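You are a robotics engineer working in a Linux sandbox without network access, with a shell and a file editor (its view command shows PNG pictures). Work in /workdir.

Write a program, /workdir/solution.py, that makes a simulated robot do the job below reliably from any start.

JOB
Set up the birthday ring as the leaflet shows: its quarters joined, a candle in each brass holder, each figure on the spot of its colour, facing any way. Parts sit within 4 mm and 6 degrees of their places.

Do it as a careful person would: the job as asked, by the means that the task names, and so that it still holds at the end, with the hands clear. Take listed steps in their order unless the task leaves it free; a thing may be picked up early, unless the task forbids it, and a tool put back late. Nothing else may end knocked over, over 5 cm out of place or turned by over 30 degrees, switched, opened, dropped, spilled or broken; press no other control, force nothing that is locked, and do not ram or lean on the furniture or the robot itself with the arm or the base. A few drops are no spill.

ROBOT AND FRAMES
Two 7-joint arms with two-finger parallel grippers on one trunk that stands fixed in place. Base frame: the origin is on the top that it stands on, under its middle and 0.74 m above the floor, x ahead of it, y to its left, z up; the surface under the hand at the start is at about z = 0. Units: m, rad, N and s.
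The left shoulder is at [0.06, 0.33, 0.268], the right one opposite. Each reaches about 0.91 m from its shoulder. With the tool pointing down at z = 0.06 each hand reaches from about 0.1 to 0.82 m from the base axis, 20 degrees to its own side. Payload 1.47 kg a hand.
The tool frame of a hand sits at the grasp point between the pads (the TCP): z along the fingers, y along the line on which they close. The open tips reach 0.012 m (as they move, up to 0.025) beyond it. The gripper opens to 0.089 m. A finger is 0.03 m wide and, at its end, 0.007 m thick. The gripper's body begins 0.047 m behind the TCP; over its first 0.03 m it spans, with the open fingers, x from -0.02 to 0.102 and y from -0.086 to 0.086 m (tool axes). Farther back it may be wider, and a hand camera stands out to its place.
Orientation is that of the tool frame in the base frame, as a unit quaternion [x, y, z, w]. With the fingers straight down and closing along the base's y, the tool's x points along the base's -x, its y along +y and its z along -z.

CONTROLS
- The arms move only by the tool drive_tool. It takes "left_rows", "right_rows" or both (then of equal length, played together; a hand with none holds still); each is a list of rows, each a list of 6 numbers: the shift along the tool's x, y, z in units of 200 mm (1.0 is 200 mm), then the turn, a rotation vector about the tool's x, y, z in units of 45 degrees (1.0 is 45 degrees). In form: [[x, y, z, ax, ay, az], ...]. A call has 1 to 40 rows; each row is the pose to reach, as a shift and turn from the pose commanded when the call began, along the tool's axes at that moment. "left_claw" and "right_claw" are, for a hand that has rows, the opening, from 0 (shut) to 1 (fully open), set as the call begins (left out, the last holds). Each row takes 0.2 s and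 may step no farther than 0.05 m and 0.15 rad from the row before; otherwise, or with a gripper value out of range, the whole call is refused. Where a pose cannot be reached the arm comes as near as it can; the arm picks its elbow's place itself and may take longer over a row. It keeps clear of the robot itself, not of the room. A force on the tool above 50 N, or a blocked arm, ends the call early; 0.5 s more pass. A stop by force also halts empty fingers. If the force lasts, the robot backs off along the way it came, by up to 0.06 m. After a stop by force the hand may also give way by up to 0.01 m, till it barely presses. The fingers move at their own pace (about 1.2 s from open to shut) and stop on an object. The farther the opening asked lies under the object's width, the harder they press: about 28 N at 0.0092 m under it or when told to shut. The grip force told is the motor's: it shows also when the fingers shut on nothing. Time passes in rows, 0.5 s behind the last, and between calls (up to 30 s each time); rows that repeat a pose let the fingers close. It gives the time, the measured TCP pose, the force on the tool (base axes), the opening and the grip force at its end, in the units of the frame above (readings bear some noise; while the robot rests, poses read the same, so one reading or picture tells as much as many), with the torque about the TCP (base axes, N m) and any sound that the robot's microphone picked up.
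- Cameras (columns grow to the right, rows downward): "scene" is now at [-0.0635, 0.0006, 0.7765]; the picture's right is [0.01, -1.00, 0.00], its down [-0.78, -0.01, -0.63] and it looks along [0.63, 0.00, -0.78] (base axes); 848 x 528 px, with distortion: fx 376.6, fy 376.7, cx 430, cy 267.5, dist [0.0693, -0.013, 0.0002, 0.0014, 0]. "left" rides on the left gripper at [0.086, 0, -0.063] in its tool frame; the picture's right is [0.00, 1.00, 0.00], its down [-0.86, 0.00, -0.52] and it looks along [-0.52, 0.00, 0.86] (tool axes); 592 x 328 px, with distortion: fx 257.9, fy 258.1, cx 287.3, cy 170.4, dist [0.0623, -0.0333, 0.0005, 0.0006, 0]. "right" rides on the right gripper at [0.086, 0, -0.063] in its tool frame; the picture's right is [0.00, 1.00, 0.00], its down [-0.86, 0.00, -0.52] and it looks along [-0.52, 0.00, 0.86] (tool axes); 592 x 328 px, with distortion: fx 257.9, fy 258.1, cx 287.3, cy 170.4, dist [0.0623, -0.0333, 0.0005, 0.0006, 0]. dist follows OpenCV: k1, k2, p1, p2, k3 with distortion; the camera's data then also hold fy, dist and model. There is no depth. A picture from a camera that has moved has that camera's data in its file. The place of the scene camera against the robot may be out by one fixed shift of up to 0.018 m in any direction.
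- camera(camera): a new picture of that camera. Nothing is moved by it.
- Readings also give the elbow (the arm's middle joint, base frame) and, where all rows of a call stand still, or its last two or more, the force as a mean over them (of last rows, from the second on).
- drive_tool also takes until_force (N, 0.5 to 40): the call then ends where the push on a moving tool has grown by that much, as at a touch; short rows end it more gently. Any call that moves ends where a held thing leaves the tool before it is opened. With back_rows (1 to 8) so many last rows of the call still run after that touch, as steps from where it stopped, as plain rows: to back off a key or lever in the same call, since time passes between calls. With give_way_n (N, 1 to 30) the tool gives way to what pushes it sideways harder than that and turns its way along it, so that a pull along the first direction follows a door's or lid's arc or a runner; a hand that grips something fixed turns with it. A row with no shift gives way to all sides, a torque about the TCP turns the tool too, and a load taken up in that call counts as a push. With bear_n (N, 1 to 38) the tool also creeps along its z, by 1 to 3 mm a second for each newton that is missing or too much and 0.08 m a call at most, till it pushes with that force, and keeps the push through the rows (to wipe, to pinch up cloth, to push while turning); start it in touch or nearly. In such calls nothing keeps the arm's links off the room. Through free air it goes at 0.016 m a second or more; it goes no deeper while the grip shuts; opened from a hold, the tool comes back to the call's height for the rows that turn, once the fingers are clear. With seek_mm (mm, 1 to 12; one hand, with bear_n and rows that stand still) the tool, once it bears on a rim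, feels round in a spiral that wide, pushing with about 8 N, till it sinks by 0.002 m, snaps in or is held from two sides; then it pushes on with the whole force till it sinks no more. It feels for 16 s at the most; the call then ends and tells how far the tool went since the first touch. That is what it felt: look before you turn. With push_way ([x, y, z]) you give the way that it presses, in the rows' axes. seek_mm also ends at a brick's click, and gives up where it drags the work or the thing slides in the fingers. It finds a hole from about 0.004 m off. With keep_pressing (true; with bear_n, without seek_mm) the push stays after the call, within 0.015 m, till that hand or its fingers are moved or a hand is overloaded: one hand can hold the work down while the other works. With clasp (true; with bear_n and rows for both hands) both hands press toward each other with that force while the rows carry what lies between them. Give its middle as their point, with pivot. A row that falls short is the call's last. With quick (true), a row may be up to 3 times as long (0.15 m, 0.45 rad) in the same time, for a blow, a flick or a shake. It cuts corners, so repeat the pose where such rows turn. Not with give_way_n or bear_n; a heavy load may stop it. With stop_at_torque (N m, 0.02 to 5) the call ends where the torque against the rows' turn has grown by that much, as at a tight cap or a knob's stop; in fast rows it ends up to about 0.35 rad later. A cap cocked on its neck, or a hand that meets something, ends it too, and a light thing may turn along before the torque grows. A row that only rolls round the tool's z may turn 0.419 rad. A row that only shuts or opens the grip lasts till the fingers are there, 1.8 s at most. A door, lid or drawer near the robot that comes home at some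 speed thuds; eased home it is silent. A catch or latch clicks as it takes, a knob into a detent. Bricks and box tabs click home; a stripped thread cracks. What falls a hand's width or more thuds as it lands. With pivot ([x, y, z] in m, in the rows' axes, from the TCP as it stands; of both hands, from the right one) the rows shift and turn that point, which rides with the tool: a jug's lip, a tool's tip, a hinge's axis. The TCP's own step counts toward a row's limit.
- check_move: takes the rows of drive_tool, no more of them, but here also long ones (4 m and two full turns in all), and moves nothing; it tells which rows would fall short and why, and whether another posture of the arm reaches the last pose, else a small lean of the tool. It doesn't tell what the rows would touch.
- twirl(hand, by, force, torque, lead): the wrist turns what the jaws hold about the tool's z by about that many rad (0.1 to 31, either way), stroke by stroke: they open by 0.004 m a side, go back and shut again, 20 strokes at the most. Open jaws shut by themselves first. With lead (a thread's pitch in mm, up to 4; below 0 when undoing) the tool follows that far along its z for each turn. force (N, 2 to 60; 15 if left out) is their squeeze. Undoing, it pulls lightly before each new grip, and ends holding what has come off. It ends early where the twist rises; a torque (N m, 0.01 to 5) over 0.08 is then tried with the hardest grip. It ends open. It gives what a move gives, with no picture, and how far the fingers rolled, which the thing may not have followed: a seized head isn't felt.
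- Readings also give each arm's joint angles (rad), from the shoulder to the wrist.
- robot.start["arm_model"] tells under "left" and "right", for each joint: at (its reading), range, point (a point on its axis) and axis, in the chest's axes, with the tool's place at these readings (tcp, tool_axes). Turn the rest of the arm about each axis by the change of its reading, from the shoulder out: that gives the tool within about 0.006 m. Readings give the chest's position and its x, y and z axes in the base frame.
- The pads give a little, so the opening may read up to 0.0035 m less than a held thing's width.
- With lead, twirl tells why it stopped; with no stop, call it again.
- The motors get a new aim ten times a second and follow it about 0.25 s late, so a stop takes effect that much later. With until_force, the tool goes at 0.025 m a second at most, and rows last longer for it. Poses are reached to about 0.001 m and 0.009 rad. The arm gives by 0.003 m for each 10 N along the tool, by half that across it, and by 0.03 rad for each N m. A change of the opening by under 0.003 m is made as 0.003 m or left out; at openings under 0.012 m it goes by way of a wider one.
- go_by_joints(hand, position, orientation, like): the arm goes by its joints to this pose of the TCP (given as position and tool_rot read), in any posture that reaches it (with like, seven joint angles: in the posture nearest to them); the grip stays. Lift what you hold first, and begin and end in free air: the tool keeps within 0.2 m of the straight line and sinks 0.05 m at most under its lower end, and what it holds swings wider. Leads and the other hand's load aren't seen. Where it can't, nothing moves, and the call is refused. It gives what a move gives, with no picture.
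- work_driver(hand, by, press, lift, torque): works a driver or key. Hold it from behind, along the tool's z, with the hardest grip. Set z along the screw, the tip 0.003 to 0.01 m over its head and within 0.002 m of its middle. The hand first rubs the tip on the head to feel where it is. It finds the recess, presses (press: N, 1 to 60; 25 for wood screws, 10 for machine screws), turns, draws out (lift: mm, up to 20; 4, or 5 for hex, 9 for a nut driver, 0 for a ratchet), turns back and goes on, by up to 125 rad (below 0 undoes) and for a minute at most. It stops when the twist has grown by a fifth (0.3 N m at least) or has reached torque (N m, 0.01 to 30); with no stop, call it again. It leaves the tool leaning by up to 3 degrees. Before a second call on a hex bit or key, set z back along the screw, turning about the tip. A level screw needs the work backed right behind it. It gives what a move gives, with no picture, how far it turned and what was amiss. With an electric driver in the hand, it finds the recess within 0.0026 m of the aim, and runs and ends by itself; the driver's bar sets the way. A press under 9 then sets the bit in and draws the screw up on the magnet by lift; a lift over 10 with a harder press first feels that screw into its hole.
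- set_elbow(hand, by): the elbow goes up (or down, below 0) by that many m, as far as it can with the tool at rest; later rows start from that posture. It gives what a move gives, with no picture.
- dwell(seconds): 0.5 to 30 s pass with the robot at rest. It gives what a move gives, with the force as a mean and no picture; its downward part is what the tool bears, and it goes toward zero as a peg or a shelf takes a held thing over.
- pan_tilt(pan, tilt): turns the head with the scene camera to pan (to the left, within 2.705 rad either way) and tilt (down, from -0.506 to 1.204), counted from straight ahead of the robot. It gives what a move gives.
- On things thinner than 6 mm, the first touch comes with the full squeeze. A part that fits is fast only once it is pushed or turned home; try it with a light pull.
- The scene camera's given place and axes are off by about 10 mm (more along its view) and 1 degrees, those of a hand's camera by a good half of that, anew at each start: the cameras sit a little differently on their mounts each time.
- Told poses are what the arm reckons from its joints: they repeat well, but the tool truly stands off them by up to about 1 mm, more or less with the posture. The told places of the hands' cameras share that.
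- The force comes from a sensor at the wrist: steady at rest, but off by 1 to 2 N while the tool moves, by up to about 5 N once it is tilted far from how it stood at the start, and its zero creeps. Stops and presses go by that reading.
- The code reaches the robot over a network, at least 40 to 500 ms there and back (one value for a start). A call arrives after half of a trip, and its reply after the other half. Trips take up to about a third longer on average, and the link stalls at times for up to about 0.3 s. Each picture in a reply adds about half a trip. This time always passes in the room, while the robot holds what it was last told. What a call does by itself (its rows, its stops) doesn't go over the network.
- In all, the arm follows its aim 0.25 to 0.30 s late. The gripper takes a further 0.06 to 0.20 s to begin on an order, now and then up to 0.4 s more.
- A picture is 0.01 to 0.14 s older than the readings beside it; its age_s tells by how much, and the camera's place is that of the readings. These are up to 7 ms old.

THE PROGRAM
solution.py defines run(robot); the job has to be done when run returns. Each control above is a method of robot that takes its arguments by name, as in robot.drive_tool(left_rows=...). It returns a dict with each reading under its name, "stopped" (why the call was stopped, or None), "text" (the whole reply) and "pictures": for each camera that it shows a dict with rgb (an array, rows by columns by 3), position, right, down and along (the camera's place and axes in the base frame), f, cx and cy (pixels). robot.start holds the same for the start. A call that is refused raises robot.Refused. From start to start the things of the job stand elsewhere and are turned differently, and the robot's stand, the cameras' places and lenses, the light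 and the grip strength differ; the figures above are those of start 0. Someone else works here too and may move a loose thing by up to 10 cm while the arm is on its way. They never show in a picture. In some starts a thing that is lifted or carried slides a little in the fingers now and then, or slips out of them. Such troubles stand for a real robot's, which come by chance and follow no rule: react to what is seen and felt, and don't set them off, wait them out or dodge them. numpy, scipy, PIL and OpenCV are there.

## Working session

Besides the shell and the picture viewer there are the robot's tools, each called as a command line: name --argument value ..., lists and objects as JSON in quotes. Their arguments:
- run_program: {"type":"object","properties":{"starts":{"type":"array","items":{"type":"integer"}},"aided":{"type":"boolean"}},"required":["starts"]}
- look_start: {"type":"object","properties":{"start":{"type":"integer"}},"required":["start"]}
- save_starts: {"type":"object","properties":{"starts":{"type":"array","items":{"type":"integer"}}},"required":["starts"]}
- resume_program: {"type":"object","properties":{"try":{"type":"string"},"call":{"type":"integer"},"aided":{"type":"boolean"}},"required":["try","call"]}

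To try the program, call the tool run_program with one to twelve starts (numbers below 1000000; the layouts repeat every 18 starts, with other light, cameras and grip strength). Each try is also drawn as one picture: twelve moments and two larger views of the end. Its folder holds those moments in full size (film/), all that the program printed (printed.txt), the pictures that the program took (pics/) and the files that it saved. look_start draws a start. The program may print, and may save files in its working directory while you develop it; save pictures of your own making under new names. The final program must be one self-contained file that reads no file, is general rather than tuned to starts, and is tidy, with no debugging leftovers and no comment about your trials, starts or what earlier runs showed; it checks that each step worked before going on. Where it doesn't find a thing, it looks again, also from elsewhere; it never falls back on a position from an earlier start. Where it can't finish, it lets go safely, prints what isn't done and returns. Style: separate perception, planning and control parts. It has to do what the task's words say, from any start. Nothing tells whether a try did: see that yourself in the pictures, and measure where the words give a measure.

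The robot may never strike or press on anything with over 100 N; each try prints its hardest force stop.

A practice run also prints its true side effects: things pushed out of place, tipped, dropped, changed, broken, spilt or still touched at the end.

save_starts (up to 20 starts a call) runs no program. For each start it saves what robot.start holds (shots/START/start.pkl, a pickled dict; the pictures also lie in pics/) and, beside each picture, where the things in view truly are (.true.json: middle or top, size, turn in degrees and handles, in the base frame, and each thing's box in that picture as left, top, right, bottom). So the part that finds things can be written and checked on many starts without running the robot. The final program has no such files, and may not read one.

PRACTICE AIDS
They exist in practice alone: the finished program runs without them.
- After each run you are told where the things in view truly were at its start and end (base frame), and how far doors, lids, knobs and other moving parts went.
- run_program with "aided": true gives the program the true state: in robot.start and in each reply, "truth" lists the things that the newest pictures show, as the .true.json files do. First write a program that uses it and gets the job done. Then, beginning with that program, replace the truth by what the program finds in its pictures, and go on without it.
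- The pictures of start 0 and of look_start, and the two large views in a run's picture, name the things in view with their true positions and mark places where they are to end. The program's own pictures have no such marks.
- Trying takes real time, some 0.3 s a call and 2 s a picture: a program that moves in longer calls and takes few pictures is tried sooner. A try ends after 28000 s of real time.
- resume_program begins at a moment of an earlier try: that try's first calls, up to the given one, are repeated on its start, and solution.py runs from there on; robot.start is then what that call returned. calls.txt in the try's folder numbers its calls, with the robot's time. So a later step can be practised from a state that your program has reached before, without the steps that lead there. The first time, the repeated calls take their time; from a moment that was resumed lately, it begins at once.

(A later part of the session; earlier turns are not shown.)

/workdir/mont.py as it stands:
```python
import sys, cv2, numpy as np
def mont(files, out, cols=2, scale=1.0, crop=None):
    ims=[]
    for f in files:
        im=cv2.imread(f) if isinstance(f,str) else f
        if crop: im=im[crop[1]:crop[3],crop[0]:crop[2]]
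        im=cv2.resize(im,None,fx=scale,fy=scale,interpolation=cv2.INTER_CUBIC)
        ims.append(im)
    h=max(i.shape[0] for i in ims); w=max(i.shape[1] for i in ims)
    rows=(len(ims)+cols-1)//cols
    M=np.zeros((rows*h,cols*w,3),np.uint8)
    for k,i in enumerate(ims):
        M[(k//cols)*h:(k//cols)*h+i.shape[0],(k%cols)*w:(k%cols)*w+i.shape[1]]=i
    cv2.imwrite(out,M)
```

run_program --starts '[0]' --aided true

```text
start 0: the program ran to its end; ended at 35 s after 28 calls; force stops 0; side effects: none; picture: runs/003_start0/film.png
truly, at the start (base frame, m): blue ring quarter middle [0.49, -0.002, 0.01], turned -138.0 degrees; green ring quarter middle [0.677, -0.265, 0.019], turned 94.0 degrees; yellow ring quarter middle [0.482, -0.277, 0.019], turned 94.0 degrees; red ring quarter middle [0.579, -0.271, 0.019], turned 94.0 degrees; brass candle holder middle [0.657, 0.177, 0.021], turned 88.0 degrees; beeswax candle middle [0.435, 0.185, 0.05], turned 88.0 degrees; brass candle holder middle [0.714, 0.277, 0.015], turned -156.0 degrees; beeswax candle middle [0.437, 0.247, 0.05], turned 88.0 degrees; brass candle holder middle [0.544, 0.416, 0.015], turned 75.0 degrees; beeswax candle middle [0.44, 0.309, 0.05], turned 88.0 degrees; brass candle holder middle [0.686, 0.417, 0.015], turned -70.0 degrees; beeswax candle middle [0.442, 0.371, 0.05], turned 88.0 degrees; wooden number four middle [0.511, 0.244, 0.042], turned 88.0 degrees; wooden sailing boat middle [0.711, 0.228, 0.036], turned 83.0 degrees; wooden fish middle [0.516, 0.368, 0.032], turned 88.0 degrees; wooden lighthouse middle [0.478, 0.415, 0.038], turned -149.0 degrees
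truly, at the end (base frame, m): blue ring quarter middle [0.49, -0.002, 0.01], turned -138.0 degrees; green ring quarter middle [0.677, -0.265, 0.019], turned 94.0 degrees; yellow ring quarter middle [0.482, -0.277, 0.019], turned 94.0 degrees; red ring quarter middle [0.579, -0.271, 0.019], turned 94.0 degrees; brass candle holder middle [0.657, 0.177, 0.021], turned 88.0 degrees; beeswax candle middle [0.435, 0.185, 0.05], turned 88.0 degrees; brass candle holder middle [0.714, 0.277, 0.015], turned -156.0 degrees; beeswax candle middle [0.437, 0.247, 0.05], turned 88.0 degrees; brass candle holder middle [0.544, 0.416, 0.015], turned 75.0 degrees; beeswax candle middle [0.44, 0.309, 0.05], turned 88.0 degrees; brass candle holder middle [0.686, 0.417, 0.015], turned -70.0 degrees; beeswax candle middle [0.442, 0.371, 0.05], turned 88.0 degrees; wooden number four middle [0.511, 0.244, 0.042], turned 88.0 degrees; wooden sailing boat middle [0.711, 0.228, 0.036], turned 83.0 degrees; wooden fish middle [0.516, 0.368, 0.032], turned 88.0 degrees; wooden lighthouse middle [0.478, 0.415, 0.038], turned -149.0 degrees
', 'beeswax candle', 'brass candle holder', 'beeswax candle', 'wooden number four', 'wooden sailing boat', 'wooden fish', 'wooden lighthouse']
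[{'name': 'blue ring quarter', 'centre': [0.49, -0.002, 0.01], 'size': [0.19, 0.075, 0.02], 'yaw': -138.0, 'tilt': 0, 'foot_top_z': [0.0, 0.02]}, {'name': 'green ring quarter', 'centre': [0.677, -0.265, 0.019], 'size': [0.19, 0.075, 0.02], 'yaw': 94.0, 'tilt': 0, 'foot_top_z': [0.009, 0.029]}, {'name': 'yellow ring quarter', 'centre': [0.482, -0.277, 0.019], 'size': [0.19, 0.075, 0.02], 'yaw': 94.0, 'tilt': 0, 'foot_top_z': [0.009, 0.029]}, {'name': 'red ring quarter', 'centre': [0.579, -0.271, 0.019], 'size': [0.19, 0.075, 0.02], 'yaw': 94.0, 'tilt': 0, 'foot_top_z': [0.009, 0.029]}, {'name': 'brass candle holder', 'centre': [0.657, 0.177, 0.021], 'size': [0.021, 0.021, 0.029], 'yaw': 88.0, 'tilt': 0, 'foot_top_z': [0.006, 0.035]}, {'name': 'beeswax candle', 'centre': [0.435, 0.185, 0.05], 'size': [0.012, 0.012, 0.09], 'yaw': 88.0, 'tilt': 0, 'foot_top_z': [0.005, 0.095]}, {'name': 'brass candle holder', 'centre': [0.714, 0.277, 0.015], 'size': [0.021, 0.021, 0.029], 'yaw': -156.0, 'tilt': 0, 'foot_top_z': [0.0, 0.029]}, {'name': 'beeswax candle', 'centre': [0.437, 0.247, 0.05], 'size': [0.012, 0.012, 0.09], 'yaw': 88.0, 'tilt': 0, 'foot_top_z': [0.005, 0.095]}, {'name': 'brass candle holder', 'centre': [0.544, 0.416, 0.015], 'size': [0.021, 0.021, 0.029], 'yaw': 75.0, 'tilt': 0, 'foot_top_z': [0.0, 0.029]}, {'name': 'beeswax candle', 'centre': [0.44, 0.309, 0.05], 'size': [0.012, 0.012, 0.09], 'yaw': 88.0, 'tilt': 0, 'foot_top_z': [0.005, 0.095]}, {'name': 'brass candle holder', 'centre': [0.686, 0.417, 0.015], 'size': [0.021, 0.021, 0.029], 'yaw': -70.0, 'tilt': 0, 'foot_top_z': [0.0, 0.029]}, {'name': 'beeswax candle', 'centre': [0.442, 0.371, 0.05], 'size': [0.012, 0.012, 0.09], 'yaw': 88.0, 'tilt': 0, 'foot_top_z': [0.005, 0.095]}, {'name': 'wooden number four', 'centre':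 [0.511, 0.244, 0.042], 'size': [0.036, 0.022, 0.071], 'yaw': 88.0, 'tilt': 0, 'foot_top_z': [0.006, 0.077]}, {'name': 'wooden sailing boat', 'centre': [0.711, 0.228, 0.036], 'size': [0.04, 0.022, 0.071], 'yaw': 83.0, 'tilt': 0, 'foot_top_z': [0.0, 0.071]}, {'name': 'wooden fish', 'centre': [0.516, 0.368, 0.032], 'size': [0.04, 0.022, 0.053], 'yaw': 88.0, 'tilt': 0, 'foot_top_z': [0.006, 0.059]}, {'name': 'wooden lighthouse', 'centre': [0.478, 0.415, 0.038], 'size': [0.024, 0.022, 0.075], 'yaw': -149.0, 'tilt': 0, 'foot_top_z': [0.0, 0.075]}]
```

```bash
cd /workdir; python3 -c "
from mont import *
import glob
f=sorted(glob.glob('runs/003_start0/pics/*.png'))[3:]
print(f)
mont(f[:6],'v/a.png',2,1.6)
mont(f[8:14],'v/b.png',2,1.6)"
```

```text
['runs/003_start0/pics/002_right.png', 'runs/003_start0/pics/004_right.png', 'runs/003_start0/pics/007_right.png', 'runs/003_start0/pics/009_right.png', 'runs/003_start0/pics/012_right.png', 'runs/003_start0/pics/014_right.png', 'runs/003_start0/pics/017_right.png', 'runs/003_start0/pics/019_right.png', 'runs/003_start0/pics/022_left.png', 'runs/003_start0/pics/024_left.png', 'runs/003_start0/pics/027_left.png', 'runs/003_start0/pics/029_left.png', 'runs/003_start0/pics/031_left.png', 'runs/003_start0/pics/034_left.png']
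```

View /workdir/v/a.png

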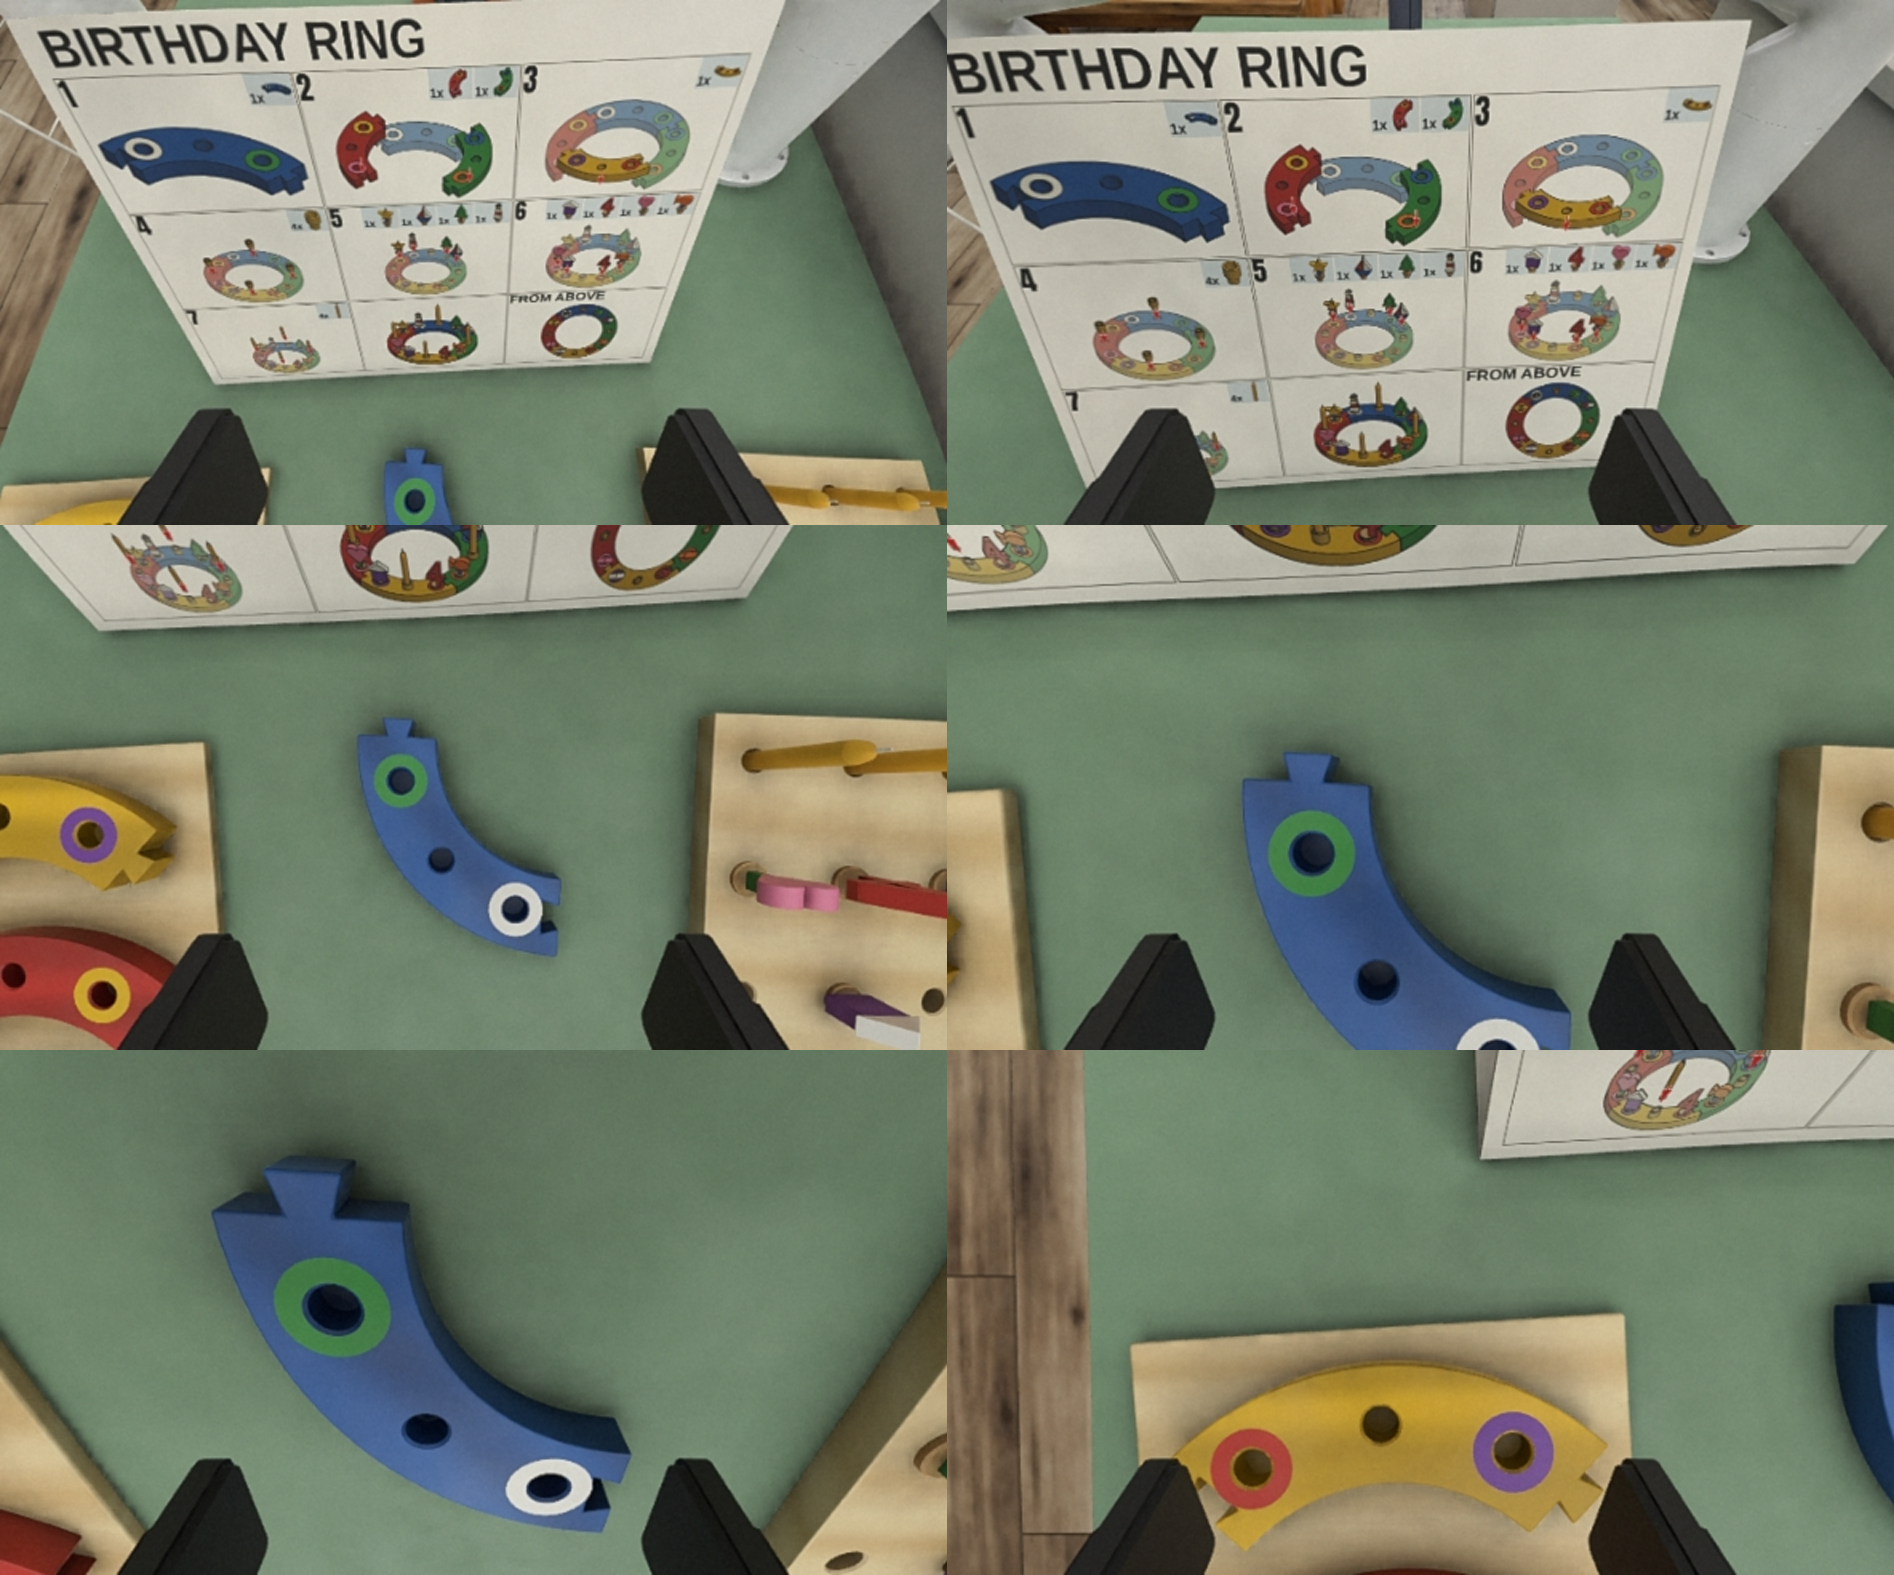

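View /workdir/v/b.png

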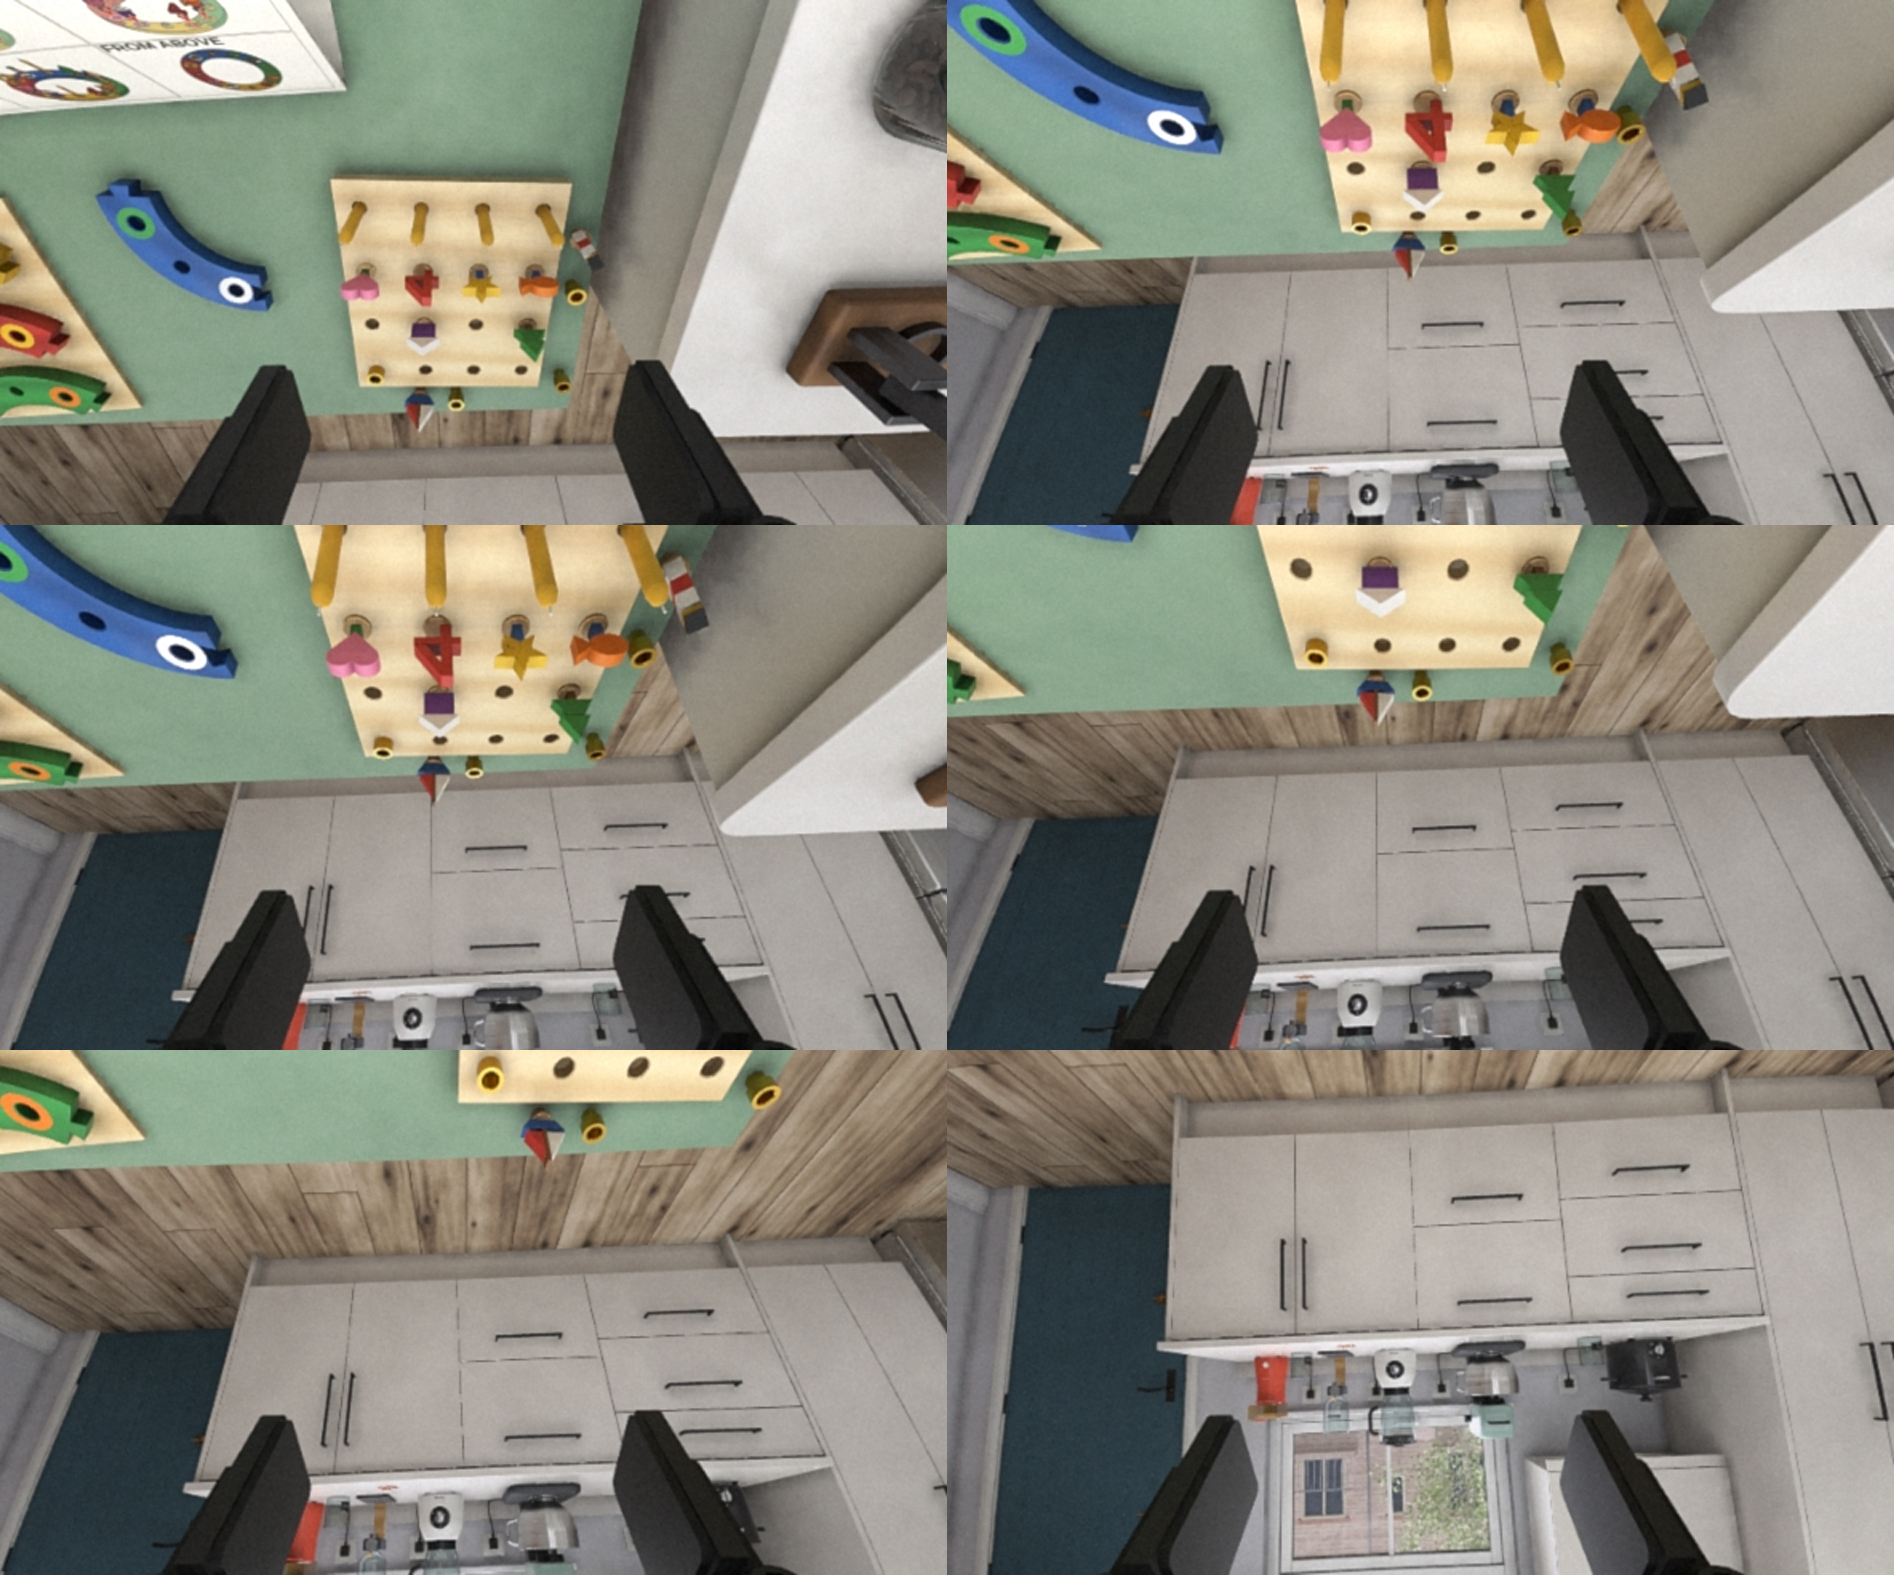

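```bash
cd /workdir; python3 -c "
import pickle
L=pickle.load(open('runs/003_start0/log.pkl','rb'))
for r,c in L:
    print(r['stopped'], r['left_position'], r['left_tool_rot'], r['right_position'], r['right_tool_rot'], r['time_s'])
print(L[8][0]['text'])
"; cat runs/003_start0/calls.txt | head -40
```

```text
None [0.3683, 0.2806, 0.3423] [0.0, 1.0, 0.001, 0.001] [0.4204, 0.0, 0.32] [-0.002, 0.887, -0.002, -0.462] 2.6
None [0.3683, 0.2806, 0.3423] [0.0, 1.0, 0.001, 0.001] [0.4002, 0.0002, 0.2602] [-0.001, 0.818, 0.0, -0.575] 4.8
None [0.3683, 0.2806, 0.3423] [0.0, 1.0, 0.001, 0.001] [0.5001, -0.0005, 0.1997] [0.0, 0.965, -0.001, -0.261] 7.3
None [0.3683, 0.2806, 0.3423] [0.0, 1.0, 0.001, 0.001] [0.4697, -0.0005, 0.0996] [-0.001, 0.966, 0.001, -0.26] 9.3
None [0.3683, 0.2805, 0.3423] [0.0, 1.0, 0.001, 0.001] [0.4701, -0.0003, 0.0803] [0.001, 1.0, 0.001, -0.002] 11.7
None [0.3683, 0.2806, 0.3423] [0.0, 1.0, 0.001, 0.001] [0.47, -0.2685, 0.1192] [-0.002, 0.966, 0.0, -0.258] 15.3
None [0.3682, 0.2806, 0.3423] [0.0, 1.0, 0.001, 0.001] [0.5495, -0.2685, 0.1189] [-0.002, 0.966, 0.0, -0.259] 17.3
None [0.3683, 0.2806, 0.3423] [0.0, 1.0, 0.001, 0.001] [0.5501, -0.2698, 0.2993] [-0.002, 1.0, 0.0, -0.002] 20.5
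stopped in row 1 (left hand): the arm was blocked (forearm on something outside); the commanded pose is now the measured one [0.3681, 0.2802, 0.3415] [-0.001, 1.0, 0.01, 0.002] [0.5499, -0.2693, 0.2991] [-0.002, 1.0, 0.0, -0.002] 23.5
None [0.4035, 0.2214, 0.2804] [0.003, 0.966, 0.011, 0.259] [0.5499, -0.2692, 0.2992] [-0.003, 1.0, 0.0, -0.002] 25.8
stopped in row 3 (left hand): the arm was blocked; the commanded pose is now the measured one [0.4038, 0.2533, 0.2807] [0.003, 0.965, 0.015, 0.261] [0.5499, -0.269, 0.2992] [-0.003, 1.0, 0.0, -0.002] 28.5
None [0.4953, 0.252, 0.3223] [0.004, 0.966, 0.014, 0.259] [0.5498, -0.269, 0.2993] [-0.003, 1.0, 0.0, -0.002] 30.5
None [0.5702, 0.1409, 0.3511] [0.003, 0.966, 0.015, 0.259] [0.5498, -0.2691, 0.2992] [-0.003, 1.0, 0.0, -0.002] 32.7
None [0.5691, 0.1112, 0.3497] [0.007, 0.906, 0.013, 0.423] [0.5498, -0.2689, 0.2992] [-0.003, 1.0, 0.0, -0.002] 34.7
time_s: 23.5
left_position: [0.3681, 0.2802, 0.3415]
left_tool_rot: [-0.001, 1.0, 0.01, 0.002]
left_ft_force: [-0.2, -0.3, 0.2]
left_moment: [0.05, -0.03, -0.01]
left_finger_gap: 0.0888
left_grip_force: 0.0
left_joint angles: [1.253, -0.829, -0.679, 2.194, -0.499, 1.653, -2.424]
left_elbow: [0.032, 0.519, 0.4961]
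right_position: [0.5499, -0.2693, 0.2991]
right_tool_rot: [-0.002, 1.0, 0.0, -0.002]
right_ft_force: [0.2, 0.2, 0.0]
right_moment: [-0.01, 0.02, 0.0]
right_finger_gap: 0.0888
right_grip_force: 0.0
right_joint angles: [0.124, 0.051, -0.002, 1.775, 0.0, 1.318, -3.023]
right_elbow: [0.1269, -0.3221, 0.5579]
left joints allow a turn about the tool's z of: [1.571, -6.283]
the left forearm leant on something, up to 56 N
chest position: [0.0001, -0.0001, 0.2679]
chest axes: [[1.0, 0.0, 0.0], [0.0, 1.0, 0.0], [0.0, 0.0, 1.0]]
head pan, tilt: [0.007, 0.895]
hardest press of base, trunk or arm so far: 50 N
stops so far: 1
stopped in row 1 (left hand): the arm was blocked (forearm on something outside); the commanded pose is now the measured one
1 2.6 s drive_tool
2 3.0 s camera
3 4.8 s drive_tool
4 5.1 s camera
5 7.3 s drive_tool
6 7.7 s camera
7 9.3 s drive_tool
8 9.7 s camera
9 11.7 s drive_tool
10 12.1 s camera
11 15.3 s drive_tool
12 15.6 s camera
13 17.3 s drive_tool
14 17.6 s camera
15 20.5 s drive_tool
16 20.8 s camera
17 23.5 s drive_tool
18 23.8 s camera
19 25.8 s drive_tool
20 26.2 s camera
21 28.5 s drive_tool
22 28.8 s camera
23 30.5 s drive_tool
24 30.8 s camera
25 32.7 s drive_tool
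26 33.0 s camera
27 34.7 s drive_tool
28 35.0 s camera
```

```bash
cd /workdir; cat > solution.py <<'E'
import numpy as np, pickle
def run(robot):
    log=[]
    for pan,tilt in [(0.9,0.5),(1.6,0.5),(1.2,1.0),(-0.9,0.5),(-1.6,0.6),(2.4,0.5)]:
        r=robot.pan_tilt(pan=pan,tilt=tilt)
        c=robot.camera(camera='scene')
        log.append((r,c))
    pickle.dump(log,open('log.pkl','wb'))
E
```

```text
(no output)
```

run_program --starts '[0,13]'

```text
start 0: the program ran to its end; ended at 17 s after 12 calls; force stops 0; side effects: none; picture: runs/004_start0/film.png
truly, at the start (base frame, m): blue ring quarter middle [0.49, -0.002, 0.01], turned -138.0 degrees; green ring quarter middle [0.677, -0.265, 0.019], turned 94.0 degrees; yellow ring quarter middle [0.482, -0.277, 0.019], turned 94.0 degrees; red ring quarter middle [0.579, -0.271, 0.019], turned 94.0 degrees; brass candle holder middle [0.657, 0.177, 0.021], turned 88.0 degrees; beeswax candle middle [0.435, 0.185, 0.05], turned 88.0 degrees; brass candle holder middle [0.714, 0.277, 0.015], turned -156.0 degrees; beeswax candle middle [0.437, 0.247, 0.05], turned 88.0 degrees; brass candle holder middle [0.544, 0.416, 0.015], turned 75.0 degrees; beeswax candle middle [0.44, 0.309, 0.05], turned 88.0 degrees; brass candle holder middle [0.686, 0.417, 0.015], turned -70.0 degrees; beeswax candle middle [0.442, 0.371, 0.05], turned 88.0 degrees; wooden number four middle [0.511, 0.244, 0.042], turned 88.0 degrees; wooden sailing boat middle [0.711, 0.228, 0.036], turned 83.0 degrees; wooden fish middle [0.516, 0.368, 0.032], turned 88.0 degrees; wooden lighthouse middle [0.478, 0.415, 0.038], turned -149.0 degrees
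truly, at the end (base frame, m): blue ring quarter middle [0.49, -0.002, 0.01], turned -138.0 degrees; green ring quarter middle [0.677, -0.265, 0.019], turned 94.0 degrees; yellow ring quarter middle [0.482, -0.277, 0.019], turned 94.0 degrees; red ring quarter middle [0.579, -0.271, 0.019], turned 94.0 degrees; brass candle holder middle [0.657, 0.177, 0.021], turned 88.0 degrees; beeswax candle middle [0.435, 0.185, 0.05], turned 88.0 degrees; brass candle holder middle [0.714, 0.277, 0.015], turned -156.0 degrees; beeswax candle middle [0.437, 0.247, 0.05], turned 88.0 degrees; brass candle holder middle [0.544, 0.416, 0.015], turned 75.0 degrees; beeswax candle middle [0.44, 0.309, 0.05], turned 88.0 degrees; brass candle holder middle [0.686, 0.417, 0.015], turned -70.0 degrees; beeswax candle middle [0.442, 0.371, 0.05], turned 88.0 degrees; wooden number four middle [0.511, 0.244, 0.042], turned 88.0 degrees; wooden sailing boat middle [0.711, 0.228, 0.036], turned 83.0 degrees; wooden fish middle [0.516, 0.368, 0.032], turned 88.0 degrees; wooden lighthouse middle [0.478, 0.415, 0.038], turned -149.0 degrees

start 13: the program ran to its end; ended at 15 s after 12 calls; force stops 0; side effects: none; picture: runs/004_start13/film.png
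truly, at the start (base frame, m): blue ring quarter middle [0.481, 0.034, 0.01], turned -178.0 degrees; green ring quarter middle [0.663, -0.248, 0.019], turned 80.0 degrees; yellow ring quarter middle [0.471, -0.216, 0.019], turned 80.0 degrees; red ring quarter middle [0.567, -0.232, 0.019], turned 80.0 degrees; brass candle holder middle [0.663, 0.073, 0.015], turned -126.0 degrees; beeswax candle middle [0.449, 0.192, 0.05], turned 90.0 degrees; brass candle holder middle [0.671, 0.254, 0.021], turned 90.0 degrees; beeswax candle middle [0.449, 0.254, 0.05], turned 90.0 degrees; brass candle holder middle [0.671, 0.316, 0.021], turned 90.0 degrees; beeswax candle middle [0.449, 0.316, 0.05], turned 90.0 degrees; brass candle holder middle [0.711, 0.27, 0.015], turned 171.0 degrees; beeswax candle middle [0.449, 0.378, 0.05], turned 90.0 degrees; wooden number four middle [0.523, 0.254, 0.042], turned 90.0 degrees; wooden sailing boat middle [0.405, 0.418, 0.036], turned 179.0 degrees; wooden fish middle [0.523, 0.378, 0.032], turned 90.0 degrees; wooden lighthouse middle [0.716, 0.39, 0.038], turned 26.0 degrees
truly, at the end (base frame, m): blue ring quarter middle [0.481, 0.034, 0.01], turned -178.0 degrees; green ring quarter middle [0.663, -0.248, 0.019], turned 80.0 degrees; yellow ring quarter middle [0.471, -0.216, 0.019], turned 80.0 degrees; red ring quarter middle [0.567, -0.232, 0.019], turned 80.0 degrees; brass candle holder middle [0.663, 0.073, 0.015], turned -126.0 degrees; beeswax candle middle [0.449, 0.192, 0.05], turned 90.0 degrees; brass candle holder middle [0.671, 0.254, 0.021], turned 90.0 degrees; beeswax candle middle [0.449, 0.254, 0.05], turned 90.0 degrees; brass candle holder middle [0.671, 0.316, 0.021], turned 90.0 degrees; beeswax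 candle middle [0.449, 0.316, 0.05], turned 90.0 degrees; brass candle holder middle [0.711, 0.27, 0.015], turned 171.0 degrees; beeswax candle middle [0.449, 0.378, 0.05], turned 90.0 degrees; wooden number four middle [0.523, 0.254, 0.042], turned 90.0 degrees; wooden sailing boat middle [0.405, 0.418, 0.036], turned 179.0 degrees; wooden fish middle [0.523, 0.378, 0.032], turned 90.0 degrees; wooden lighthouse middle [0.716, 0.39, 0.038], turned 26.0 degrees
```

```bash
cd /workdir; python3 -c "
from mont import *
import glob
f=sorted(glob.glob('runs/004_start0/pics/*scene.png'))[1:]
g=sorted(glob.glob('runs/004_start13/pics/*scene.png'))[1:]
print(f)
mont(f[:4]+g[:2],'v/a.png',2,1.1)"
```

```text
['runs/004_start0/pics/002_scene.png', 'runs/004_start0/pics/004_scene.png', 'runs/004_start0/pics/006_scene.png', 'runs/004_start0/pics/008_scene.png', 'runs/004_start0/pics/010_scene.png', 'runs/004_start0/pics/012_scene.png']
```

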